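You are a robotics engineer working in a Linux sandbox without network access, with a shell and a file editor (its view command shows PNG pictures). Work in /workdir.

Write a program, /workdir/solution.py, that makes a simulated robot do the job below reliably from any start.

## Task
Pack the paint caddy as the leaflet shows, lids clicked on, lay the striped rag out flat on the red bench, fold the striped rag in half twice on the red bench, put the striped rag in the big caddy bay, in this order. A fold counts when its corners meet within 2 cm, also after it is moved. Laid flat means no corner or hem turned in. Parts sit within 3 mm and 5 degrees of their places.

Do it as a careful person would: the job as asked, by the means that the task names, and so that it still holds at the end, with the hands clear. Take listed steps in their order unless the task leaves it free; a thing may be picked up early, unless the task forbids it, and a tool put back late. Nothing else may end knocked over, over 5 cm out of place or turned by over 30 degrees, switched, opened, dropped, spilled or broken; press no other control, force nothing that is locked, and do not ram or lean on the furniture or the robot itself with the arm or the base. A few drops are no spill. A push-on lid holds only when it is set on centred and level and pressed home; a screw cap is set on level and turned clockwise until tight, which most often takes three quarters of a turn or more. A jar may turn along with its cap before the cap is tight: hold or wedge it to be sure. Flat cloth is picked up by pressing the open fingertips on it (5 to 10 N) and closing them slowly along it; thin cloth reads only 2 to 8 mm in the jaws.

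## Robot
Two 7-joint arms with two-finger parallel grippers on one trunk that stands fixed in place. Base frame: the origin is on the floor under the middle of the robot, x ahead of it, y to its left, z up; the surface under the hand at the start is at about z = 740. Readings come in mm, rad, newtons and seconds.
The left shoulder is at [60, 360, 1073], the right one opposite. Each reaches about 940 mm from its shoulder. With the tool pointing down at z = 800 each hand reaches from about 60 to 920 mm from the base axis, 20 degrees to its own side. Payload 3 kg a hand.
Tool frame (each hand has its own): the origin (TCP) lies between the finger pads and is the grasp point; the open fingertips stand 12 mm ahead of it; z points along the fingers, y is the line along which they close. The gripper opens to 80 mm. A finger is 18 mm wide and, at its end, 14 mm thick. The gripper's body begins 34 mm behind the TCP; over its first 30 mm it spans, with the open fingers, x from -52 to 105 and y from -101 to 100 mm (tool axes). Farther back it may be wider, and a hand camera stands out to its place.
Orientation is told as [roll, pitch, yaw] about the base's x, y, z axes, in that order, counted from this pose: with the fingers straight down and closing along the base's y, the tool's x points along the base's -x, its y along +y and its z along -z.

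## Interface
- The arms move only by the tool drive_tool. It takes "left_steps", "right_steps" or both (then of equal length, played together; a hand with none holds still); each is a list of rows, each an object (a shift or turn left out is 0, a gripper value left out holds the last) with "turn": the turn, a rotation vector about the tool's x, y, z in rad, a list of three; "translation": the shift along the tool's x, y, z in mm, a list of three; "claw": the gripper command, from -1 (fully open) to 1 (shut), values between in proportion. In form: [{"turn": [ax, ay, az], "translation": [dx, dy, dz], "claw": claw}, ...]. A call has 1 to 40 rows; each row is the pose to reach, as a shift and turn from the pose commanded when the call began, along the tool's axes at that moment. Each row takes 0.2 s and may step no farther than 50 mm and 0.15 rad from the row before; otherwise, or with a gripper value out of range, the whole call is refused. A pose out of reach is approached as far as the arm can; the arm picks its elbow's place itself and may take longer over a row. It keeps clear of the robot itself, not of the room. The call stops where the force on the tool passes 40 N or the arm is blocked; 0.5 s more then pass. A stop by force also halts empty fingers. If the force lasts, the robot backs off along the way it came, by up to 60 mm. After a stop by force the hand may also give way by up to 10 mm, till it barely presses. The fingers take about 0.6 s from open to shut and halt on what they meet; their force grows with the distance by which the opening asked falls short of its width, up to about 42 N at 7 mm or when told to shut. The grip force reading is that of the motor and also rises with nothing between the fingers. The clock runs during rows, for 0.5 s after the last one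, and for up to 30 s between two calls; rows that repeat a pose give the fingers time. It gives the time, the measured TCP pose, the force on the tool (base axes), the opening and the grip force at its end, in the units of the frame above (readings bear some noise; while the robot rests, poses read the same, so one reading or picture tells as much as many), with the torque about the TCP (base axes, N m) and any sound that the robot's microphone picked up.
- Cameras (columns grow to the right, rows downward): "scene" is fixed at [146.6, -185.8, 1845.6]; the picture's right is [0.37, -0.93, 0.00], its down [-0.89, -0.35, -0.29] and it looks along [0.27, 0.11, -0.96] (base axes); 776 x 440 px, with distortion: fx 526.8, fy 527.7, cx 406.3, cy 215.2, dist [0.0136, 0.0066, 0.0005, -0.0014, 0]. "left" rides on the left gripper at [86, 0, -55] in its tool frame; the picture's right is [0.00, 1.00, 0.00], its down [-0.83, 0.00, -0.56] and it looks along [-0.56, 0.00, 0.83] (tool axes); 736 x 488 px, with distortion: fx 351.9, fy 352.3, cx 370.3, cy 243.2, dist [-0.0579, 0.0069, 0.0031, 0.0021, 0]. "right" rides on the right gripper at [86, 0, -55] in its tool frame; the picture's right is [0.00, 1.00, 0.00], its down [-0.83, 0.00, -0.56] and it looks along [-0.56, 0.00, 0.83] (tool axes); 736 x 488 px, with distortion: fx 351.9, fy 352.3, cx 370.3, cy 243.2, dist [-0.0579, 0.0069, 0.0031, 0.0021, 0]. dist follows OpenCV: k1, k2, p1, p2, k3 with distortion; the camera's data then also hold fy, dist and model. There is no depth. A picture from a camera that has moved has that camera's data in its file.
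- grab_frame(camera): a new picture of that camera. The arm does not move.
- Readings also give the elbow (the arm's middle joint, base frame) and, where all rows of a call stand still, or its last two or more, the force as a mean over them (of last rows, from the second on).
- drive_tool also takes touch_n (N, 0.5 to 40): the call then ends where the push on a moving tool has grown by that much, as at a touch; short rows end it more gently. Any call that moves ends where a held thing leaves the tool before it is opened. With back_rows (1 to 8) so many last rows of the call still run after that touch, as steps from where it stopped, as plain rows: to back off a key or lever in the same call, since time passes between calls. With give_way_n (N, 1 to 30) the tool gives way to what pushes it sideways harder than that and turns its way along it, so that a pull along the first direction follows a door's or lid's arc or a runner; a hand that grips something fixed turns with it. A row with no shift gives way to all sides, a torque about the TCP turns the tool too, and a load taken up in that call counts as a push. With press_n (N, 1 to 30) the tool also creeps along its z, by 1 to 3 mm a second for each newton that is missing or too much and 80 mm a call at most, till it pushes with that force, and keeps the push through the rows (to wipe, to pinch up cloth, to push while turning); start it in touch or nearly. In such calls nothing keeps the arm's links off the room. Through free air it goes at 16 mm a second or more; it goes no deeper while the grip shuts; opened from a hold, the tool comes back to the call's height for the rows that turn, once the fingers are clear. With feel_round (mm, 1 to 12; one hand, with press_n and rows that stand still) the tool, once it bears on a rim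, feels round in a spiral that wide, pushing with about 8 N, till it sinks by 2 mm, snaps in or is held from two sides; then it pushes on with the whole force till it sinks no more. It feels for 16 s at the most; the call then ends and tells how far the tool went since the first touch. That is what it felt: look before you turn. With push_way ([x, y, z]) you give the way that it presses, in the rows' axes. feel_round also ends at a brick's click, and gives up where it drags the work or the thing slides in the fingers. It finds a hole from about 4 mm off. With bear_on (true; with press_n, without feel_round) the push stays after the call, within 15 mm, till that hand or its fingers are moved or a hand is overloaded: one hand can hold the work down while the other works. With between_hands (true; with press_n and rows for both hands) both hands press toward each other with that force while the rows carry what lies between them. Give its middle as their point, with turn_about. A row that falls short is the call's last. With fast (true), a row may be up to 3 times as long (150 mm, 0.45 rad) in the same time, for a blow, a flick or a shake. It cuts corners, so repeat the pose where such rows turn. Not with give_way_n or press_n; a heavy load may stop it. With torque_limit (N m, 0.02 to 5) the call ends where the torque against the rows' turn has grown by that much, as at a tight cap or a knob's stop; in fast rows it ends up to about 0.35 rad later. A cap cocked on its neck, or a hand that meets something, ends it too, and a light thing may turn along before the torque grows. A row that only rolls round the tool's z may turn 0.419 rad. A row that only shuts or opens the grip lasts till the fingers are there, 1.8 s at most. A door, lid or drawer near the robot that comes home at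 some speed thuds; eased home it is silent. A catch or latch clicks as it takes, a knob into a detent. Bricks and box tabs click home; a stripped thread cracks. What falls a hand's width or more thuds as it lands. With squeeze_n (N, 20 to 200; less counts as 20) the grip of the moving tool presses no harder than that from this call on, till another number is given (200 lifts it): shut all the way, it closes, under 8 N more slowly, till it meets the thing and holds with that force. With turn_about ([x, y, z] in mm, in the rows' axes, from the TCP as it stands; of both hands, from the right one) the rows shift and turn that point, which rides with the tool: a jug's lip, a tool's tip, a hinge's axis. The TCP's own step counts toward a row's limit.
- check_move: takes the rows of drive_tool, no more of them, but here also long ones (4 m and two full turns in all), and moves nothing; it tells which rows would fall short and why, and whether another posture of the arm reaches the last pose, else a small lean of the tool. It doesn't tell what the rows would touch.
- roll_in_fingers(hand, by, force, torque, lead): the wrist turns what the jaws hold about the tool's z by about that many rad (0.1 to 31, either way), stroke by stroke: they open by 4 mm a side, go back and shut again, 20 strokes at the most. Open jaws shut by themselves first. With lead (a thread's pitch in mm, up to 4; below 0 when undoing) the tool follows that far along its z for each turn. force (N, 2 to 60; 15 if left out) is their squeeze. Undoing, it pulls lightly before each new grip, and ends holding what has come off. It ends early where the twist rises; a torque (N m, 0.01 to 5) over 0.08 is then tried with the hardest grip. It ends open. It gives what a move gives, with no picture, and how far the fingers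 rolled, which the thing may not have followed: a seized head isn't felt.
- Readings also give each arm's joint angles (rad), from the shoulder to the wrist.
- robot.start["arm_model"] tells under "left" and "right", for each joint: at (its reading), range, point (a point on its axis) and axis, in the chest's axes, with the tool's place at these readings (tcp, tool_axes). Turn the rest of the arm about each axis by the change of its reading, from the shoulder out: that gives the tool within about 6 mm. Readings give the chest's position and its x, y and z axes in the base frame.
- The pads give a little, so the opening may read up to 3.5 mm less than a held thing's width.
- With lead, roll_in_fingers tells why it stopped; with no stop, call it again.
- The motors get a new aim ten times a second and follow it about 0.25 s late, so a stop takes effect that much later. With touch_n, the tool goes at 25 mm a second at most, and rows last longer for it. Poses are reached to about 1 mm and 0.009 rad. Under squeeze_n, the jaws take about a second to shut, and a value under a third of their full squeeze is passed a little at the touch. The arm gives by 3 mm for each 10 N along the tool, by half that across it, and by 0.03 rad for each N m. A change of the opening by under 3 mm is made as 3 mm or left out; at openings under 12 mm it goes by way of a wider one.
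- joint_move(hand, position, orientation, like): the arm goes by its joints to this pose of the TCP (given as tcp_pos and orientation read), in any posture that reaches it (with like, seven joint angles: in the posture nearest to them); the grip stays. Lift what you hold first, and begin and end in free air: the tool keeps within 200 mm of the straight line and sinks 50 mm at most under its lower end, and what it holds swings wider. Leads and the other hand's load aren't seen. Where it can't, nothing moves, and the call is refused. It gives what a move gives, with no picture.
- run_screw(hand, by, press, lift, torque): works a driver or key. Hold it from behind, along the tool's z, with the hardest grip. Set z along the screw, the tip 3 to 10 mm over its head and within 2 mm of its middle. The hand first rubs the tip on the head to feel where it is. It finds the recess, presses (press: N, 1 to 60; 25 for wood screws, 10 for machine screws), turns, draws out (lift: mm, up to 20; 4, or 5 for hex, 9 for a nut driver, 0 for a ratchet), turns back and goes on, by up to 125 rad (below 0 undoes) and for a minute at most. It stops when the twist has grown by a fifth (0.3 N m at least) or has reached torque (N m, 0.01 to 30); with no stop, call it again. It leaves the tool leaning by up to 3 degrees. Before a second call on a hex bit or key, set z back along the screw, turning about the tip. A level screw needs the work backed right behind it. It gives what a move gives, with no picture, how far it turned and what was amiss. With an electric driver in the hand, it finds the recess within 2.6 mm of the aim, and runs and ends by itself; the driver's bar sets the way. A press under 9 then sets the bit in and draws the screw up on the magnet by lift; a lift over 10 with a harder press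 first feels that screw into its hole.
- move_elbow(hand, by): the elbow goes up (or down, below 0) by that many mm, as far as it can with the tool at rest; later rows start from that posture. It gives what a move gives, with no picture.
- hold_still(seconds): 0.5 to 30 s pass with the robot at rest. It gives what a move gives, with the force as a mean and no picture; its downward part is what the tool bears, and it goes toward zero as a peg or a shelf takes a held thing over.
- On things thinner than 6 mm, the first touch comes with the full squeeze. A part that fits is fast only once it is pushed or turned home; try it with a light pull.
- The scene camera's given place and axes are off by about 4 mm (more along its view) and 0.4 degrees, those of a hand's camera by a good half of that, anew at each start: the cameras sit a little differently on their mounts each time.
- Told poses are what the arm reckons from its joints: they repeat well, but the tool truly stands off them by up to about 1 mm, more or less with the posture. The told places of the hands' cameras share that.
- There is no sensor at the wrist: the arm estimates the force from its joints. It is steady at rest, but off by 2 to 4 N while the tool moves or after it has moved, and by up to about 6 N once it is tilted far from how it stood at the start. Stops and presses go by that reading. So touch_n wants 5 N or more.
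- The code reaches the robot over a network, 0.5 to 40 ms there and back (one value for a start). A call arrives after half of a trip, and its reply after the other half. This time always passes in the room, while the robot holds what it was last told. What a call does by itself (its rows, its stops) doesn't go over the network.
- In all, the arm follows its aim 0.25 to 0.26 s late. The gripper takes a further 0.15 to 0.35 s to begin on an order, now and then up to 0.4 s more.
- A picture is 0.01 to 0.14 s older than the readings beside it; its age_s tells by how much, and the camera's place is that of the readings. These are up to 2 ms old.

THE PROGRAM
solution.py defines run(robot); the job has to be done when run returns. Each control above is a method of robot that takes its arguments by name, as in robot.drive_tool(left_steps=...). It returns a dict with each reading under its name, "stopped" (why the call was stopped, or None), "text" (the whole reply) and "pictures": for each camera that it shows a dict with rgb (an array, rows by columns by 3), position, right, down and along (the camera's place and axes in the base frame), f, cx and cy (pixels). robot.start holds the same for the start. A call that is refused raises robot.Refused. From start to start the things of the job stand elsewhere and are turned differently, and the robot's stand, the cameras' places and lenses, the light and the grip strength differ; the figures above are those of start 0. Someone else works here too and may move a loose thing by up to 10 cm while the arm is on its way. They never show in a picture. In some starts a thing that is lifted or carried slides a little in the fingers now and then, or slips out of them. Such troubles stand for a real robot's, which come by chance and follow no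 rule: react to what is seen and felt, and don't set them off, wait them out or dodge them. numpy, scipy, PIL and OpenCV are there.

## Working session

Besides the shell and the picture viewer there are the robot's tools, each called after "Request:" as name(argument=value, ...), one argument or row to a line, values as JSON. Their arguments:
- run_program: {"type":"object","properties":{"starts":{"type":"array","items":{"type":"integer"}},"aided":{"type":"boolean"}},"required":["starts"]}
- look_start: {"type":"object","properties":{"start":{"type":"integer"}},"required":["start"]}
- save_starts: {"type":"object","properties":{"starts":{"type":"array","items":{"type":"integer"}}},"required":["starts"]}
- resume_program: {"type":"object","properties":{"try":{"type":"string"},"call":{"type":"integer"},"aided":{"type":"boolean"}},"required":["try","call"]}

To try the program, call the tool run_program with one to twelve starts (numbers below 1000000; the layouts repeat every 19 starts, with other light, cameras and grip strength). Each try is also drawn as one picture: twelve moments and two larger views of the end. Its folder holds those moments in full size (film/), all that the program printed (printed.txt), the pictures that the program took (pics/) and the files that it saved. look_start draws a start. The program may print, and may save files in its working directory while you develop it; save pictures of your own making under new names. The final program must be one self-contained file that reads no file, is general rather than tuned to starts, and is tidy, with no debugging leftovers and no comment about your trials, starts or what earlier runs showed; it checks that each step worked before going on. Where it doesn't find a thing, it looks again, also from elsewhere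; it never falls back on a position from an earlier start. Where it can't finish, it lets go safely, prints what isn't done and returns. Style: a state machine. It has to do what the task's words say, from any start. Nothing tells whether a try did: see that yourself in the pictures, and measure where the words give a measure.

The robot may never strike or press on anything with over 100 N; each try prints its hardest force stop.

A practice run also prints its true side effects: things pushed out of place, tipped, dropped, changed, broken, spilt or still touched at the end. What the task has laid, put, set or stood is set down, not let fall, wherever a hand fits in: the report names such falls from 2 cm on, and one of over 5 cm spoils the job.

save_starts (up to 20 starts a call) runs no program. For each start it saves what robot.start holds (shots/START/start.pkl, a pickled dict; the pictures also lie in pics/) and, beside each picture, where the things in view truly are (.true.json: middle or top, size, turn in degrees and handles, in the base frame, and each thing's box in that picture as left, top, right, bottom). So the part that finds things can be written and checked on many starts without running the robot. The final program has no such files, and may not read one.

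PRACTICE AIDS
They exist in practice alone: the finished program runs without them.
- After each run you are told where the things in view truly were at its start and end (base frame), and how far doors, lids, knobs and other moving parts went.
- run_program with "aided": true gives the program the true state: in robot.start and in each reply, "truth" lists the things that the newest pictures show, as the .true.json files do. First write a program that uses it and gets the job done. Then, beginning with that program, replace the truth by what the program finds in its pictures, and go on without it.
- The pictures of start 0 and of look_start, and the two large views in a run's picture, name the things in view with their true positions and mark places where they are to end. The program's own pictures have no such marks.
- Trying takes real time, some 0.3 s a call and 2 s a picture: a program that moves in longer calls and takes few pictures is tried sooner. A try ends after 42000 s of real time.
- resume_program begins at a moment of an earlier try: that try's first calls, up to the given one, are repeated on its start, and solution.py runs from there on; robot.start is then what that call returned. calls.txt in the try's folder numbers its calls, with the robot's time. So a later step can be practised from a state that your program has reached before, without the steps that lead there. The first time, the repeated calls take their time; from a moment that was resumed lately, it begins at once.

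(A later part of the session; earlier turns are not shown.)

```bash
cd /workdir; sed -n 1,330p parts/40_pack.py
```

```text
# ---------------------------------------------------------------- packing the caddy

PARTS = [(kind, paint) for kind in SIZES for paint in PAINTS] + [("brush", None)]
GRIP_POINT = {"pot": np.array([0, 0, 16.0]), "lid": np.array([0, 0, 6.5]), "brush": np.array([-22, 0, 7.5])}
GRIP_WIDTH = {"pot": 52.0, "lid": 58.0, "brush": 16.0}
OPEN_WIDTH = {"pot": JAW, "lid": JAW, "brush": 44.0}
LEANS = (0.0, 0.1, -0.1, 0.2, -0.2, 0.3, -0.3, 0.4, -0.4, 0.5)
SPIRAL = [(0, 0), (0, 0), (1.8, 0), (-1.8, 0), (0, 1.8), (0, -1.8), (3.5, 0), (-3.5, 0)]


def title(name):
    return " ".join(word for word in name[::-1] if word)


def tool_for(load, middle, yaw, axis=UP):
    """The tool's pose that brings a held thing's middle to a place, and its axis to a direction."""
    axes = attitude(yaw)
    now = axes @ load.axes[:, 2]
    axes = turned(unit(np.cross(now, axis)) * math.acos(np.clip(now @ axis, -1, 1))) @ axes
    return middle - axes @ load.middle, axes


def on_its_side(kind, paint, middle, yaw):
    return Thing(kind, paint, middle, turned(UP * yaw) @ turned([0, math.pi / 2, 0]))


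class Packer:
    """The states that put pots, lids and brush into the caddy, in the leaflet's order."""

    def __init__(self, site):
        self.site, self.arms = site, site.arms
        self.name = self.hand = self.load = None
        self.surveys = itertools.count()
        self.doubtful, self.fallen = set(), set()
        self.tried = []

    # -- finding things

    def spot(self, views, name, middle, reach):
        """A thing that stands as it should, near this place in some pictures."""
        kind, paint = name
        if kind == "brush":
            z = self.site.ground(middle) if reach < 200 else BENCH_Z
            pose, score = find_pattern(views, BRUSH_PATTERN, z + 14, middle, reach)
            return Thing(kind, paint, at(pose, z + 8), turned(UP * pose[2])) if score > 0.45 else None
        best, top, z = None, 0.5 if kind == "pot" else 0.62, BENCH_Z + 0.7 * SIZES[kind][1]
        for view, xy in [(view, xy) for view in views for xy in paint_spots(view, paint, z, middle, reach)]:
            if not self.site.on_bench(xy, -10) or best and norm(best.middle[:2] - xy) < 25:
                continue
            fits, ground = {}, self.site.ground(xy)
            for shape, (_, height) in SIZES.items():
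                guess = view.onto(view.project(at(xy, z)), ground + 0.7 * height)[0]
                guess = Thing(shape, paint, at(guess, ground + height / 2))
                whole = [v for v in views if v is view or (v.classes_at(guess.outline()) != HIDDEN).mean() > 0.9]
                likeness = Likeness(whole, guess, 66, 2.0)
                thing, score = likeness.fit(guess, shifts(8, *LEVEL), 4)
                fits[shape] = score / len(whole), likeness.quality(thing), thing
            score, quality, thing = fits[kind]
            if score >= max(fit[0] for fit in fits.values()) and quality > top:
                best, top = thing, quality
        return best

    def hide_packed(self, view):
        for name in self.site.packed:
            view.hide(self.site.goal(name).outline())
        for x, _ in HOLES.values():
            view.hide(placed(self.site.caddy, [at(xy, CADDY_TOP) for xy in patch(x - 25, x + 25, -48, -26, 2, 2)]))
        return view

    def overviews(self, count):
        return [view for _ in range(count) for view in self.site.overview(next(self.surveys))]

    def survey(self):
        site = self.site
        views = self.overviews(2)
        if not site.find_furniture(views):
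            raise Setback("the bench, the caddy or the leaflet is not to be seen")
        wanted = [name for name in PARTS if name not in site.packed]
        site.things = {name: thing for name in wanted if (thing := self.spot(views, name, site.bench, 700))}
        self.doubtful |= set(wanted) - set(site.things)
        site.map_bench(views)
        for hand in HANDS[::-1]:
            if hand not in site.mounts:
                site.calibrate_camera(hand)
        return State.CHOOSE

    def choose(self):
        site = self.site
        left = [name for name in PARTS if name not in site.packed]
        if not left:
            return State.CHECK_CADDY
        step = [name for name in left if name[0] == left[0][0]]

        def order(name):
            if name in self.doubtful:
                return -1.0
            if 0.0 not in self.leans_at_goal(name):
                return 0.0
            return norm(site.things[name].middle - SHOULDER["right"])

        self.name = min(step, key=order)
        return State.SEARCH if self.name in self.doubtful else State.PICK

    def likely_spots(self, views):
        """A few places, well apart, where the thing may lie; first those on which the pictures agree best."""
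        site, (kind, paint), z = self.site, self.name, BENCH_Z + 22

        def paint_shown(xy):
            seen = np.array([view.classes_at(Grid(xy, 32, 2.0).level(z)) for view in views])
            return (seen == PAINTS[paint]).sum() / ((seen != HIDDEN).sum() + seen[0].size)

        if kind == "brush":
            poses = [find_pattern([view], BRUSH_PATTERN, z + 6, site.bench, 700) for view in views]
            seeds = [(score, pose[:2]) for pose, score in poses]
        else:
            seeds = [(paint_shown(xy), xy) for view in views for xy in paint_spots(view, paint, z, site.bench, 700)]
        spots = []
        for _, xy in sorted(seeds, key=lambda seed: -seed[0]):
            if site.on_bench(xy, -5) and all(norm(xy - spot) > 45 for spot in spots):
                spots.append(xy)
        return spots[:3]

    def search(self):
        """Find a thing that was dropped or lost from sight, however it lies."""
        site, kind = self.site, self.name[0]
        others = [thing for name, thing in site.things.items() if name != self.name and name not in self.doubtful]

        def blanked(view):
            for other in others:
                view.hide(other.outline())
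            return self.hide_packed(view)

        for xy in self.likely_spots([blanked(view) for view in self.overviews(3)]):
            hand = min(HANDS, key=lambda h: abs(stretch(h, at(xy, BENCH_Z)) - 380))
            outward = bearing(xy - SHOULDER[hand][:2])
            views = [blanked(site.look_at(hand, at(xy, BENCH_Z + 28), 290, attitude(outward, pitch, roll)))
                     for pitch, roll in ((0.75, 0.5), (0.75, -0.5), (0.05, 0.0))]
            thing = self.brush_as_it_lies(views, xy) if kind == "brush" else self.round_as_it_lies(views, xy)
            if thing:
                site.things[self.name] = thing
                self.doubtful.discard(self.name)
                if thing.tilt > 0.7:
                    self.fallen.add(self.name)
                goal = site.goal(self.name)
                if kind == "brush" and self.in_slot(thing):
                    return State.TRIM_BRUSH
                if kind == "pot" and norm(thing.middle - goal.middle) < 4 and thing.tilt < 0.1:
                    return self.packed()
                return State.NUDGE if norm(self.off_the_wall(thing)) > 10 and len(self.tried) < 6 else State.PICK
        raise Setback(f"the {title(self.name)} is not to be seen")

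    def round_as_it_lies(self, views, xy):
        kind, paint = self.name
        (radius, height), ground = SIZES[kind], self.site.ground(xy)
        standing = Thing(kind, paint, at(xy, ground + height / 2))
        guesses = [standing] + [on_its_side(kind, paint, at(xy, ground + radius), k * math.pi / 4) for k in range(8)]
        if kind == "pot":
            guesses.append(standing.moved(np.zeros(3), [math.pi, 0, 0]))
        likeness = Likeness(views, standing, 85, 2.5)
        thing, _ = max((likeness.fit(guess, shifts(12, *np.eye(3)) + turns(0.3, *np.eye(3)), 3) for guess in guesses),
                       key=lambda fit: fit[1])
        likeness = Likeness(views, thing, 56, 1.2)
        steps = shifts(3, *np.eye(3)) + turns(0.08, *np.eye(3))
        thing, _ = likeness.fit(thing, steps, 3)
        if kind == "pot":
            thing, _ = likeness.fit(likeness.mouth_end_on(thing), steps, 3)
        if likeness.quality(thing) < 0.55:
            return None
        axis = thing.axes[:, 2] * (-1 if kind == "lid" and thing.axes[2, 2] < 0 else 1)
        tilt = math.acos(np.clip(axis[2], -1, 1))
        resting = round(tilt / (math.pi / 2)) * math.pi / 2
        tilt = resting if abs(tilt - resting) < 0.15 else tilt
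        return Thing(kind, paint, thing.middle, turned(UP * bearing(axis)) @ turned([0, tilt, 0]))

    @staticmethod
    def brush_as_it_lies(views, xy):
        def score(change):
            trial = thing.moved(change[:3], change[3:])
            return sum(weight * table[view.classes_at(trial.middle + np.column_stack(
                [points, np.full(len(points), 6.0)]) @ trial.axes.T)].mean()
                       for view in views for points, table, weight in BRUSH_PATTERN)

        (pose, _), z = max(((find_pattern(views, BRUSH_PATTERN, z + 6, xy, 60), z)
                            for z in BENCH_Z + np.arange(8, 90, 12)), key=lambda found: found[0][1])
        thing = Thing("brush", None, at(pose, z), turned(UP * pose[2]))
        change, top = climb(score, np.zeros(6), shifts(6, *np.eye(3)) + turns(0.12, UP, thing.axes[:, 1]), 4)
        whole = len(views) * sum(weight for _, _, weight in BRUSH_PATTERN)
        return thing.moved(change[:3], change[3:]) if top > 0.45 * whole else None

    def in_slot(self, brush):
        goal = self.site.goal(brush.name)
        off = (brush.middle - goal.middle) @ goal.axes
        return abs(off[1]) < 9 and abs(off[2]) < 6 and brush.axes[:, 0] @ goal.axes[:, 0] > 0.985

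    def off_the_wall(self, thing):
        """The shift that makes room for the fingers round a thing that has fallen into the big bay."""
        caddy = self.site.caddy
        if self.site.ground(thing.middle) != CADDY_FLOOR or thing.kind == "pot" and thing.tilt < 0.7:
            return np.zeros(3)
        local, free = within(caddy, thing.middle[:2]) - BAY_MIDDLE, BAY_HALF - (70, 82)
        return at(placed(caddy, BAY_MIDDLE + np.clip(local, -free, free)) - thing.middle[:2], 0)

    def nudge(self):
        """Slide a thing under the fingertips away from the walls of the big bay."""
        site, arms, thing = self.site, self.arms, self.site.things[self.name]
        axes = attitude(site.caddy[2], 0.0, -0.2)
        place = at(thing.middle, thing.outline()[:, 2].max()) - TIP * axes[:, 2]
        self.tried.append(("right", place, axes))
        self.doubtful.add(self.name)
        site.go("right", site.lifted(place + 10 * UP, axes, 0), axes, opening=0)
        if not arms.move("right", at(place, CADDY_FLOOR + 16), touch_n=5):
            raise Setback(f"the {title(self.name)} is not under the fingers")
        arms.move("right", arms.aim["right"][0] + self.off_the_wall(thing), speed=30, press_n=5)
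        arms.move("right", arms.aim["right"][0] + 60 * UP)
        return State.SEARCH

    # -- planning grips

    def leans_at_goal(self, name):
        """The leans of the right hand with which it can put a thing in its place."""
        goal = self.site.goal(name)
        place = goal.middle + goal.axes @ GRIP_POINT[name[0]]
        leans = [lean for lean in LEANS if all(
            in_reach("right", place + UP * rise, attitude(self.site.caddy[2], lean)) for rise in (0, 40, 90))]
        return [lean for lean in leans if abs(lean - leans[0]) < 0.11]

    def best_grip(self, hand, thing, leans, spare=0.0):
        """The clearest pose in which a hand can take a thing, leaning by one of these angles."""
        points = self.site.obstacles(thing.name)
        points = np.vstack([points[np.linalg.norm((points - thing.middle)[:, :2], axis=1) < 260], np.zeros(3)])
        opening, best, top = OPEN_WIDTH[thing.kind], None, -np.inf
        spins = (0.0,) if thing.kind == "brush" else np.arange(32) * math.pi / 16
        for lean in leans:
            for spin in spins:
                axes = thing.axes @ attitude(spin, lean)
                place = thing.middle + thing.axes @ (GRIP_POINT[thing.kind] * (abs(lean) < 1))
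                rise = self.site.ground(thing.middle) + 2 - lowest_of_hand(place, axes, opening)
                if thing.middle[2] > self.site.ground(thing.middle) and rise > 0:
                    place = place + UP * rise
                if axes[2, 2] > -0.45 or rise > 9 and thing.middle[2] > self.site.ground(thing.middle):
                    continue
                if not (in_reach(hand, place, axes, spare) and in_reach(hand, place + 90 * UP, axes)):
                    continue
                room = clearance(place, axes, opening, points)
                merit = min(room, 12) - 30 * abs(lean) - 3 * abs(angles(hand, place, axes)[0][0])
                merit -= 8 * sum(h == hand and norm(p - place) < 25 and norm(turn_between(a, axes)) < 0.4
                                 for h, p, a in self.tried)
                if merit > top and (room > 0 or thing.tilt < 0.7 or abs(lean) > 1):
                    best, top = (place, axes), merit
        return best

    def plan(self, thing):
        """Which hand takes a thing and how, and whether it can go straight to its place from there."""
        failures = sum(hand == "right" and norm(place - thing.middle) < 45 for hand, place, _ in self.tried)
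        nearer = sorted(HANDS, key=lambda hand: stretch(hand, thing.middle))
        if thing.tilt < 0.7 and thing.middle[1] < 260 and (failures < 2 or nearer[0] == "right"):
            grip = self.best_grip("right", thing, self.leans_at_goal(thing.name), 15)
            if grip:
                return "right", grip, True
        reverse = Thing(thing.kind, thing.paint, thing.middle - 44 * thing.axes[:, 0], thing.axes @ turned(UP * math.pi))
        ways = [(thing, LEANS), (thing, (-0.55, -0.65)), (thing, (-1.57, -1.3, -1.1, -2.1, -2.5, -2.6))]
        for shape, leans in [(thing, LEANS), (reverse, LEANS)] if thing.kind == "brush" else ways:
            for hand in nearer:
                grip = self.best_grip(hand, shape, leans)
                if grip and (grip[1][2, 2] < -0.9 or self.arms.allows(hand, self.site.way(hand, *grip))):
                    return hand, grip, False
        raise Setback(f"the {title(thing.name)} is out of reach")

    # -- taking and carrying

    def pick(self):
        site, arms, name = self.site, self.arms, self.name
        kind = name[0]
        for _ in range(5):
            thing = site.things[name]
            hand, (place, axes), direct = self.plan(thing)
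            rise = thing.outline()[:, 2].max() + 16 + TIP - place[2] + (45 if kind == "brush" else 0)
            self.tried.append((hand, place, axes))
            site.go(hand, site.lifted(place + UP * rise, axes, OPEN_WIDTH[kind]), axes, opening=OPEN_WIDTH[kind])
            seen = self.see_again(hand, thing)
            if seen is None:
                self.tried.pop()
                self.look_around(hand, thing)
                continue
            site.things[name] = seen
            if seen.axes[:, 2] @ thing.axes[:, 2] < 0:
                self.tried.pop()
                continue
            turn = seen.axes @ thing.axes.T
            place, axes = seen.middle + turn @ (place - thing.middle), turn @ axes
            arms.move(hand, site.lifted(at(place, seen.outline()[:, 2].max() + 4 + TIP), axes, OPEN_WIDTH[kind]), axes)
            if arms.move(hand, place, touch_n=9) and arms.place(hand)[2] > place[2] + 4:
                raise Setback(f"the fingers met something on their way to the {title(name)}")
            if len(self.tried) < 4 and not self.between_fingers(hand, seen):
                self.look_around(hand, seen)
                continue
            arms.jaws([hand], [GRIP_WIDTH[kind] + 4, max(GRIP_WIDTH[kind] - 10, 0)])
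            self.hand, self.load = hand, seen.held(*arms.pose(hand))
            self.load.middle[1] -= (self.load.middle + self.load.axes @ GRIP_POINT[kind])[1]
            self.check_grip()
            self.tried.pop()
            del site.things[name]
            return {"pot": State.SEAT_POT, "lid": State.FIT_LID, "brush": State.LAY_BRUSH}[kind] if direct else State.SET_DOWN
        raise Setback(f"the {title(name)} was not where it had been seen")

    def see_again(self, hand, thing):
        """The thing as a close picture shows it, if it still lies about where it did."""
        view = self.site.look(hand)
        if thing.kind == "brush":
            z, yaw = thing.middle[2], bearing(thing.axes[:, 0])
            pose, score = match_pattern([view], BRUSH_PATTERN, z + 6, thing.middle, 12,
                                        yaw + np.radians(np.arange(-5, 5.1, 0.5)), 1.0)
            if thing.tilt > 0.06:
                return thing if score > 0.2 else None
            pose, _, agreement = fit_edges(view, pose, BRUSH_EDGES + [0, 0, z, 0, 0])
            seen = Thing("brush", None, at(pose, z), turned(UP * pose[2]))
            return seen if score > 0.45 and agreement > 0.6 and norm(seen.middle - thing.middle) < 11 else None
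        likeness = Likeness([view], thing, 62, 1.6)
        seen, _ = likeness.fit(thing, shifts(4, *LEVEL), 2)
        seen, agreement = seen.snapped(view, shifts(1, *LEVEL))
        if likeness.quality(seen) < 0.45 or agreement < 0.35 or norm(seen.middle - thing.middle) > 14:
            return None
        return likeness.mouth_end_on(seen) if thing.kind == "pot" and thing.name in self.fallen else seen

    def between_fingers(self, hand, thing):
        view = self.site.look(hand)
        if thing.kind == "brush":
            handle = thing.middle + np.outer(np.linspace(-70, -10, 12), thing.axes[:, 0]) + 5 * UP
```

```bash
cd /workdir; sed -n 331,611p parts/40_pack.py; cat dev/t_257.py
```

```text
            ferrule = view.classes_at(thing.middle + np.outer([29, 32, 35], thing.axes[:, 0]) + 7 * UP)
            return (view.classes_at(handle) == RED).mean() > 0.4 or (ferrule == WHITE).any() or fit_edges(
                view, np.array([*thing.middle[:2], bearing(thing.axes[:, 0])]),
                BRUSH_EDGES + [0, 0, thing.middle[2], 0, 0])[1][1] > 10
        seen, agreement = thing.snapped(view, shifts(1, *LEVEL))
        return agreement > 0.3 and norm(seen.middle - thing.middle) < 4.5

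    def look_around(self, hand, thing):
        """Rise and look for a thing that is no longer where it was."""
        outward = bearing(thing.middle - SHOULDER[hand])
        view = self.site.look_at(hand, thing.middle + at(40 * heading(outward), 0), 370, attitude(outward, 0.2))
        seen = self.spot([self.hide_packed(view)], thing.name, thing.middle, 150)
        if seen is None:
            raise Setback(f"the {title(thing.name)} is no longer where it was")
        self.site.things[thing.name] = seen

    def holding(self):
        return self.load is not None and -5 < self.arms.width(self.hand) - GRIP_WIDTH[self.load.kind] < 5

    def check_grip(self):
        if not self.holding():
            raise Setback(f"the {title(self.name)} is not in the fingers")

    def see_load(self, view):
        """Note from a picture how a pot or lid sits in the fingers; it may have slid."""
        self.check_grip()
        place, axes = self.arms.pose(self.hand)
        thing = self.load.carried(place, axes)
        if thing.kind == "brush":
            return thing
        freedoms = shifts(1, *axes.T) + turns(0.02, axes[:, 1])
        seen, agreement = thing.snapped(view, freedoms)
        if agreement < 0.7 or norm(seen.middle - thing.middle) > 6:
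            steps = shifts(4, axes[:, 0], axes[:, 2], view.axes[2]) + turns(0.1, axes[:, 1])
            likeness = Likeness([view], thing, 72, 1.5)
            guesses = [likeness.fit(thing.moved(slide * axes[:, 2], np.zeros(3)), steps, 3)[0] for slide in (0, 10, 20)]
            guesses += [thing.moved(*np.split(sign * 1.5 * step, 2)) for step in steps for sign in (-1, 1)]
            seen, agreement = max([(seen, agreement)] + [guess.snapped(view, freedoms) for guess in guesses],
                                  key=lambda fit: fit[1] + likeness.quality(fit[0]))
        level, level_agreement = thing.snapped(view, shifts(1, *LEVEL))
        if level_agreement > agreement - 0.08:
            seen, agreement = level, level_agreement
        if agreement > 0.45:
            self.load = seen.held(place, axes)
        return self.load.carried(place, axes)

    def release(self, rise):
        place = self.arms.aim[self.hand][0]
        self.arms.jaws([self.hand], [min(self.arms.width(self.hand) + (8 if self.name[0] == "brush" else 20), JAW)])
        self.load = None
        self.arms.move(self.hand, place + UP * rise)

    def resting_poses(self):
        """Free places on the bench, the best first, where the held thing can be put for its next grip."""
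        site, hand, load = self.site, self.hand, self.load
        grid, kind = site.grid, load.kind
        free = site.bare.copy()
        if hand == "left":
            seen = site.look("right").classes_at(grid.level(BENCH_Z))
            in_sight = ndimage.distance_transform_edt(ndimage.binary_closing(np.isin(seen, BARE))) * grid.cell
        else:
            in_sight = np.zeros(free.shape)
        for thing in site.things.values():
            free[tuple(np.round((thing.outline()[:, :2] - grid.origin) / grid.cell).astype(int).T)] = False
        room = ndimage.distance_transform_edt(free & (site.beside_caddy(grid.xy) > 6)) * grid.cell
        spans = {h: stretch(h, grid.level(BENCH_Z + 20)) for h in HANDS}
        merit = np.minimum(room, 140 if kind == "brush" else 77) + 0.4 * np.minimum(in_sight, 40) - 0.05 * abs(spans["right"] - 450)
        for _, place, _ in self.tried:
            merit -= 30 * (np.linalg.norm(grid.xy - place[:2], axis=2) < 50)
        merit[(room < 42) | (spans[hand] > WRIST_FAR + 30) | (site.beside_leaflet(grid.xy) < 110)] = -np.inf
        upright = load.axes[2, 2] < -0.7
        while merit.max() > -np.inf:
            xy = grid.xy[np.unravel_index(merit.argmax(), merit.shape)]
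            merit[np.linalg.norm(grid.xy - xy, axis=2) < 25] = -np.inf
            for yaw in (0.0, -0.6, 0.6, -1.2, 1.2, -1.8, 1.8, -2.4, 2.4, 3.1):
                if upright:
                    height = BRUSH_THICK if kind == "brush" else SIZES[kind][1]
                    place, axes = tool_for(load, at(xy, BENCH_Z + height / 2), yaw)
                else:
                    axis = unit(at(attitude(yaw) @ load.axes[:, 2], 0))
                    place, axes = tool_for(load, at(xy, BENCH_Z + SIZES[kind][0]), yaw, axis)
                thing = load.carried(place, axes)
                if not (in_reach(hand, place, axes, 10) and in_reach(hand, place + 90 * UP, axes)
                        and grid.read(room, thing.outline()).min() > 10
                        and clearance(place, axes, OPEN_WIDTH[kind], site.obstacles()) > 6):
                    continue
                if upright:
                    if xy[1] < 250 and self.best_grip("right", thing, self.leans_at_goal(thing.name), 25):
                        yield place, axes
                    if kind != "brush":
                        break
                elif any(stretch(h, thing.middle) < 520 and thing.axes[:2, 2] @ unit(xy - SHOULDER[h][:2]) > 0.85
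                         and self.best_grip(h, thing, (-0.55,), 25) for h in HANDS):
                    yield place, axes

    def set_down(self):
        """Put the held thing on the bench, where it can be gripped as its place in the caddy needs."""
        site, arms, hand = self.site, self.arms, self.hand
        for place, axes in self.resting_poses():
            self.tried.append((hand, place, axes))
            aim = self.load.carried(place, axes)
            site.go(hand, place + 34 * UP, axes, self.load)
            self.see_load(site.look(hand))
            place, axes = tool_for(self.load, aim.middle, bearing(axes[:, 1]) - math.pi / 2, aim.axes[:, 2])
            above = arms.aim[hand][0]
            touched = arms.travel({hand: [(above, axes), (at(above, place[2] - 12), axes)]}, speed=15, touch_n=6)
            if touched and arms.place(hand)[2] < place[2] + 5 * len(self.tried) ** 2:
                self.tried.pop()
                site.things[self.name] = aim
                self.release(aim.outline()[:, 2].max() + 15 + TIP - arms.place(hand)[2])
                return State.PICK
            raise Setback(f"the {title(self.name)} did not come to rest on the bench")
        raise Setback(f"there is no room to set the {title(self.name)} down")

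    # -- putting things in their places

    def bring_over(self, rise, offset=(0, 0)):
        """Hold the thing this high over its place, as a close picture shows both; gives the pose that seats it."""
        site, arms = self.site, self.arms

        def seat():
            goal = site.goal(self.name)
            skew = bearing(FINGERS_DOWN @ self.load.axes[:, 0]) if self.name[0] == "brush" else 0.0
            return tool_for(self.load, goal.middle + goal.axes @ at(offset, 0), site.caddy[2] - skew)

        unmoved = False
        for _ in range(4):
            place, axes = seat()
            if norm((place - arms.aim["right"][0])[:2]) > 8:
                site.go("right", place + UP * rise, axes, self.load)
            else:
                arms.travel({"right": [(at(arms.aim["right"][0], place[2] + rise), axes), (place + UP * rise, axes)]})
            view = site.look("right")
            if site.confirm_caddy(view, self.see_load(view)) or unmoved:
                return seat()
            unmoved = self.find_caddy_again() < 2.5
        raise Setback("the caddy is not where it had been seen")

    def find_caddy_again(self):
        """Rise over the big bay to see the whole caddy; tells how far it has moved."""
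        site, before = self.site, self.site.caddy
        place = at(placed(before, (-20, 70)), BENCH_Z + 330)
        place[0] = np.clip(place[0] + 40, 450, 640)
        self.arms.travel({"right": self.arms.route("right", place, self.arms.aim["right"][1], BENCH_Z + 170)})
        view = site.look("right")
        if self.load:
            view.hide(self.load.carried(*self.arms.pose("right")).outline())
        for name in site.packed:
            view.hide(site.goal(name).outline())
        pose, score = find_pattern([view], CADDY_PATTERN, CADDY_TOP, before, 160)
        if score < 0.3:
            raise Setback("the caddy is not to be seen")
        pose = fit_edges(view, pose, CADDY_EDGES)[0]
        moved = norm((pose - before) * (1, 1, 150))
        if moved > 2.5:
            site.caddy = pose
        return moved

    def lower(self, place, axes, start, touch):
        """Line up over a pose and go down till something is felt; tells how far above the pose that was."""
        arms = self.arms
        for height in (start + 2, start):
            here, aim = arms.place("right"), arms.aim["right"][0]
            if height > start or norm((place - here)[:2]) > 0.7:
                arms.move("right", at(aim + place - here, place[2] + height), axes)
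        arms.move("right", at(arms.aim["right"][0], place[2] - 8), touch_n=touch)
        self.check_grip()
        return arms.place("right")[2] - place[2]

    def seat_pot(self):
        for attempt, offset in enumerate(SPIRAL):
            if attempt == 2:
                self.find_caddy_again()
            place, axes = self.bring_over(44, offset)
            if self.lower(place, axes, 35, 8) < 6:
                self.release(60)
                if not self.is_in_place(self.site.look("right"), self.name):
                    self.doubtful.add(self.name)
                    raise Setback(f"the {title(self.name)} does not show in its hole")
                return self.packed()
        raise Setback(f"the {title(self.name)} does not go into its hole")

    def fit_lid(self):
        arms = self.arms
        arms.heard = ""
        for attempt, offset in enumerate(SPIRAL):
            if attempt == 2:
                self.find_caddy_again()
            place, axes = self.bring_over(24, offset)
            above = self.lower(place, axes, 16, 6)
            if above < -6:
                raise Setback(f"there is no pot under the {title(self.name)}")
            for force in (16, 22, 30) if above < 6.5 else ():
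                with contextlib.suppress(Setback):
                    if not self.clicked():
                        arms.jaws(["right"], [None] * 3, press_n=force)
            if self.clicked():
                state = self.packed()
                self.release(40)
                return state
        raise Setback(f"the {title(self.name)} does not click on")

    def clicked(self):
        return "snap" in self.arms.heard or "click" in self.arms.heard

    def lay_brush(self):
        """The fingers are wider than the slot, so they let go with their tips at its rim."""
        place, axes = self.bring_over(38)
        rim = CADDY_TOP + 0.5 - lowest_of_hand(place, axes, GRIP_WIDTH["brush"])
        self.lower(place + UP * (rim + 8), axes, 2, 6)
        self.release(50)
        return State.TRIM_BRUSH

    def trim_brush(self):
        """Measure how the brush lies in its slot, and slide it to its place under a fingertip."""
        site, arms = self.site, self.arms
        site.things.pop(self.name, None)
        self.doubtful.add(self.name)
        for _ in range(6):
            goal = site.goal(self.name)
            view = site.look_at("right", goal.middle + goal.axes @ (25, 15, 0), 270, attitude(site.caddy[2], 0.5))
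            if not site.confirm_caddy(view):
                self.find_caddy_again()
                continue
            pose, score = match_pattern([view], BRUSH_PATTERN, goal.middle[2] + 6, goal.middle, 36,
                                        site.caddy[2] + np.radians(np.arange(-8, 8.1, 0.5)), 1.0)
            pose, _, agreement = fit_edges(view, pose, BRUSH_EDGES + [0, 0, goal.middle[2], 0, 0])
            off, skew = within(site.caddy, pose[:2]) - SLOT_MIDDLE, wrap(pose[2] - site.caddy[2])
            if score < 0.6 or agreement < 0.4 or abs(off[1]) > 9:
                raise Setback("the brush does not lie in its slot")
            if norm(off) < 1.9 and abs(skew) < math.radians(2.5):
                return self.packed()
            lengthwise = abs(off[0]) > max(abs(off[1]), 40 * abs(skew))
            spot = 42.0 if lengthwise or abs(off[1] + 42 * skew) > 0.6 * abs(off[1] - 68 * skew) else -68.0
            shift = goal.axes @ ((-off[0], 0, 0) if lengthwise else (0, -off[1] - spot * skew, 0))
            axes = attitude(site.caddy[2], self.leans_at_goal(("lid", "green" if spot < 0 else "yellow"))[0])
            place = at(placed(pose, (spot, 0)), CADDY_TOP) - TIP * axes[:, 2]
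            site.go("right", place + 14 * UP, axes, opening=0)
            arms.move("right", place - 8 * UP, touch_n=5)
            arms.move("right", arms.aim["right"][0] + shift + 0.4 * unit(shift), speed=10, press_n=5)
            arms.move("right", arms.aim["right"][0] + 50 * UP)
        raise Setback("the brush does not come to its place")

    def is_in_place(self, view, name):
        goal = self.site.goal(name)
        seen, agreement = goal.snapped(view, shifts(1, *LEVEL), CADDY_TOP + 2)
        return agreement > 0.35 and norm(seen.middle - goal.middle) < 3.5

    def packed(self):
        self.site.packed.add(self.name)
        self.site.things.pop(self.name, None)
        self.doubtful.discard(self.name)
        self.tried.clear()
        return State.CHOOSE

    def check_caddy(self):
        site = self.site
        view = site.look_at("right", at(placed(site.caddy, (30, -60)), CADDY_TOP), 340, attitude(site.caddy[2], 0.45))
        if not site.confirm_caddy(view):
            raise Setback("the caddy has moved")
        amiss = {("lid", paint) for paint in PAINTS if not self.is_in_place(view, ("lid", paint))}
        if amiss:
            raise Setback("not seen in place: " + ", ".join(map(title, amiss)))
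        return State.READ_RAG

    def recover(self):
        """After a setback: put down what is still held, else rise clear and look at everything anew."""
        if self.holding():
            self.arms.move(self.hand, self.arms.aim[self.hand][0] + 25 * UP)
            return State.SET_DOWN
        if self.load is not None:
            self.doubtful.add(self.name)
            self.load = None
        self.site.retreat()
        return State.SURVEY

    def let_go(self):
        """Lower what is still held till it rests on something, and open the fingers."""
        if self.holding():
            self.arms.move(self.hand, at(self.arms.aim[self.hand][0], BENCH_Z), touch_n=6)
            self.release(70)
from mksite import *
d='/workdir/data/066_start257'
site,S=mksite(d)
print('caddy',site.caddy, site.mounts)
P={l['n']:l for s,l in S}
R=[l for s,l in S if s==S[0][0]]
for dp in range(-12,13,6): print(dp, calibrate([V(l) for l in R[-6:] if l['kw']['camera']=='right'],site.caddy,dp))
mount,c0,_=max((calibrate([V(l) for l in R[-6:] if l['kw']['camera']=='right'],site.caddy,dp) for dp in range(-12,13,6)),key=lambda r:r[2])
site.mounts['right']=mount; site.caddy=c0
ims=[]
for n,paint,packed in [(38,'green',[]),(64,'yellow',['green']),(63,'yellow',['green']),(88,'blue',['green','yellow']),(90,None,['green','yellow']),(92,'blue',['green','yellow']),(94,None,['green','yellow']),(96,'blue',['green','yellow'])]:
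    if n not in P: continue
    l=P[n]; v=V(l,site.mounts); site.packed={('pot',p) for p in packed}
    t=tr(l,(paint or 'blue')+' sample pot'); load=Thing('pot',paint or 'blue',t['centre'])
    if paint:
        pose,support,agr=fit_edges(v,site.caddy,CADDY_EDGES,[site.goal(k) for k in site.packed]+[load])
        print(n,'close',pose,support,agr, site.confirm_caddy(v,load))
    else:
        v.hide(load.outline())
        for k in site.packed: v.hide(site.goal(k).outline())
        pose,score=find_pattern([v],CADDY_PATTERN,CADDY_TOP,site.caddy,160); f=fit_edges(v,pose,CADDY_EDGES)
        print(n,'far',pose,score,f, norm((f[0]-site.caddy)*(1,1,150)))
        if norm((f[0]-site.caddy)*(1,1,150))>2.5: site.caddy=f[0]
    im=np.ascontiguousarray(v.rgb[:,:,::-1])
    for p in v.project(placed(np.array([465,-300,0.]),CADDY_EDGES[:,:3])): cv2.circle(im,tuple(p.round().astype(int).clip(-9,2000).tolist()),1,(255,0,255),-1)
    ims.append(im)
mont(ims[:6],'/workdir/view/a.png',2,1.0,True)
print([ (l['n']) for s,l in S if s.startswith('SEAT')][:8])
```

```bash
cd /workdir; ls data | tr '\n' ' '; echo; cat dev/mksite.py dev/lib.py; cat dev/t_mount.py; cd dev; time python3 t_257.py
```

```text
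034_start104 034_start114 034_start117 034_start119 034_start120 034_start122 034_start125 034_start127 034_start130 034_start78 034_start91 034_start96 041_start133 041_start135 041_start137 041_start139 041_start140 041_start141 041_start143 041_start145 041_start146 041_start148 041_start150 041_start151 042_start153 042_start155 042_start156 042_start157 042_start158 042_start160 042_start162 042_start163 042_start165 042_start167 042_start168 042_start169 059_start171 059_start172 059_start173 059_start174 059_start176 059_start178 059_start180 059_start182 059_start183 059_start185 059_start187 059_start189 061_start190 061_start191 061_start193 061_start194 061_start196 061_start198 061_start200 061_start202 061_start203 061_start205 061_start207 061_start208 062_start211 062_start213 062_start214 062_start216 062_start217 062_start218 062_start219 062_start220 062_start222 062_start223 062_start224 062_start225 063_start228 063_start229 063_start231 063_start234 063_start236 063_start237 063_start238 063_start239 063_start240 063_start241 063_start245 063_start255 066_start256 066_start257 066_start258 066_start259 066_start261 066_start263 066_start264 066_start267 066_start268 066_start269 066_start270 066_start271 corners.pkl cu034.pkl f2_034.pkl f2_041.pkl f2_042.pkl f2_059.pkl f2_all.pkl hems.pkl hems2.pkl hems3.pkl pre.pkl 
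from lib import *
def mksite(d):
    f=d+'/site.pkl'
    S=states(d)
    site=fake_site(S[0][1]); site.packed=set(PARTS)
    if not os.path.exists(f):
        R=[l for s,l in S if s==S[0][0]]
        site.find_furniture([V(l) for l in R[:-6]])
        cal=lambda ls,c:max((calibrate([V(l) for l in ls],c,dp) for dp in (-8,0,8)),key=lambda r:r[2])
        fit={h:cal([l for l in R[-6:] if l['kw']['camera']==h],site.caddy) for h in HANDS}
        t=tr(next(l for s,l in S if s.startswith('READ_RAG')),'paint caddy'); c=np.array([*t.get('centre',t.get('top'))[:2],fit['right'][1][2]])
        pickle.dump(dict(bench=site.bench,leaflet=site.leaflet,caddy=c,mounts={h:fit[h][0] for h in HANDS}),open(f,'wb'))
    site.__dict__.update(pickle.load(open(f,'rb')))
    return site,S
def outline_of(site,l):
    site.arms.reading=l; c=l['kw']['camera']; v=V(l,site.mounts)
    return rag_on_bench(site,[Folder(site).blanked(c,v)]),v
def code(d):
    s,_=mksite(d); a=lambda v:f'np.array({np.round(v,5).tolist()})'
    return f"""
def dev_site(robot):
    robot.start = robot.hold_still(seconds=0.5); site = Workplace(robot); site.packed = set(PARTS)
    site.bench, site.caddy, site.leaflet = {a(s.bench)}, {a(s.caddy)}, {a(s.leaflet)}
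    site.mounts = dict(right={a(s.mounts['right'])}, left={a(s.mounts['left'])})
    site.gains = dict(right={a(gains_of(d+'/pics','right'))}, left={a(gains_of(d+'/pics','left'))})
    return site
"""
if __name__=='__main__':
    if len(sys.argv)==2: open('/workdir/dev/site.py.txt','w').write(code(sys.argv[1]))
    else:
        for d in sys.argv[1:]: mksite(d)
import sys,time,collections,functools; sys.path.insert(0,'/workdir/dev')
from rl import *; from mont import mont
for _f in sorted(glob.glob('/workdir/parts/*.py')): exec(compile(open(_f).read(),_f,'exec'))
np.set_printoptions(precision=2,suppress=True,linewidth=200)
PAL=np.array([(0,0,0),(90,90,150),(0,0,255),(120,170,200),(255,255,255),(0,128,255),(0,255,255),(255,80,0),(0,200,0),(90,90,90)],np.uint8)
@functools.cache
def gains_of(d,c):
    f=sorted(p for p in glob.glob(f'{d}/*_{c}.png') if not os.path.basename(p).startswith('000'))[0]
    return white_balance(cv2.imread(f)[:,:,::-1])
def V(l,m=np.zeros(6)):
    c=l['kw']['camera']; pic=getpic(l)
    v=View(pic,l[c+'_gripper_width'],m[c] if isinstance(m,dict) else m,gains_of(os.path.dirname(l['png']),c)); v.rgb=pic['rgb']; return v
def both(v): return [v.rgb[::-1,::-1,::-1],PAL[v.classes][::-1,::-1]]
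class Fake: pass
def fake_site(l):
    r=Fake(); r.start=l; return Workplace(r)
from mksite import *
import re
run=sys.argv[1]
for s in sys.argv[2:]:
    d=f'/workdir/runs/{run}_start{s}'
    S=states(d); 
    # last calibration triples of each hand
    sv=[l for st,l in S if st.startswith('SURVEY')]
    first=next(l['n'] for st,l in S if not st.startswith(('SURVEY','RECOVER')))
    sv=[l for l in sv if l['n']<first]
    site=fake_site(S[0][1]); site.packed=set(PARTS); site.find_furniture([V(l) for l in sv[:4]])
    cal=lambda ls,c:max((calibrate([V(l) for l in ls],c,dp) for dp in (-8,0,8)),key=lambda r:r[2])
    fr=cal(sv[4:7],site.caddy); fl=cal(sv[-3:],fr[1]); site.mounts=dict(left=fl[0],right=fr[0])
    t=tr(sv[-1],'paint caddy')
    print(s,'R',fr[0][:3],fr[0][3:]*1e3,round(fr[2],2),'L',fl[0][:3],fl[0][3:]*1e3,round(fl[2],2),'caddy R/L-true',fr[1][:2]-t.get('centre',t.get('top'))[:2],fl[1][:2]-t.get('centre',t.get('top'))[:2])
    t=tr(next(l for s_,l in S if s_.startswith('READ_RAG')),'paint caddy'); site.caddy=np.array([*t.get('centre',t.get('top'))[:2],fr[1][2]])
    pickle.dump(dict(bench=site.bench,leaflet=site.leaflet,caddy=site.caddy,mounts=site.mounts),open(d+'/site.pkl','wb'))
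    prev=''
    for st,l in S:
        if st.startswith('READ_RAG') and prev.startswith(('FOLD','TURN','SMOOTH')):
            try: o,v=outline_of(site,l)
            except Setback: continue
            t=tr(l,'striped rag'); c=np.array(t['corners']); k=o.corners()
            e=np.array([k[np.linalg.norm(k-p[:2],axis=1).argmin()]-p[:2] for p in c])
            print('   ',prev[:9],'mid-centre',(o.middle-t['centre'][:2]).round(1),'corner err median',np.median(e,axis=0).round(1))
        prev=st
caddy [ 466.   -303.      0.02] {'left': array([10.06, -2.2 ,  0.34,  0.  ,  0.02, -0.02]), 'right': array([-2.92, -3.12,  0.57,  0.  , -0.01,  0.02])}
-12 (array([ -2.84,  -4.78, -10.72,   0.01,  -0.02,   0.08]), array([ 457.44, -295.88,    0.08]), 0.679144385026738)
-6 (array([-2.1 , -2.61,  0.45,  0.  , -0.  ,  0.  ]), array([ 464.5 , -300.09,    0.  ]), 0.9267676767676768)
0 (array([-2.07, -2.59,  0.44,  0.  , -0.  ,  0.  ]), array([ 464.5 , -300.09,    0.  ]), 0.9249578414839797)
6 (array([-2.87, -3.09,  0.58,  0.  , -0.01,  0.02]), array([ 463.48, -299.76,    0.02]), 0.9359861591695502)
12 (array([-2.48, -2.45,  1.71, -0.  , -0.01,  0.04]), array([ 463.05, -299.19,    0.03]), 0.8045023696682464)
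38 close [ 463.04 -298.35    0.02] [42.12 31.88] 0.9367088607594937 True
63 close [ 462.7  -300.48    0.02] [22.32 79.68] 0.8869565217391304 True
88 close [ 460.17 -299.87    0.02] [ 7. 55.] 0.8493150684931506 False
90 far [ 465.7  -302.48    0.02] 0.6696165800094604 (array([ 466.2 , -302.58,    0.02]), array([ 88.07, 154.93]), 0.8772563176895307) 4.084914802129288
92 close [ 463.56 -300.4     0.01] [ 5.57 60.43] 0.7951807228915663 False
94 far [ 465.2  -302.58    0.02] 0.6879891753196716 (array([ 465.83, -303.11,    0.02]), array([ 86.18, 144.82]), 0.84) 0.691999316398639
96 close [ 463.67 -300.9     0.01] [ 8.32 42.68] 0.8225806451612904 True
[38, 43, 63, 68, 88, 90, 92, 94]
real	0m5.511s
user	0m6.203s
sys	0m0.390s
```

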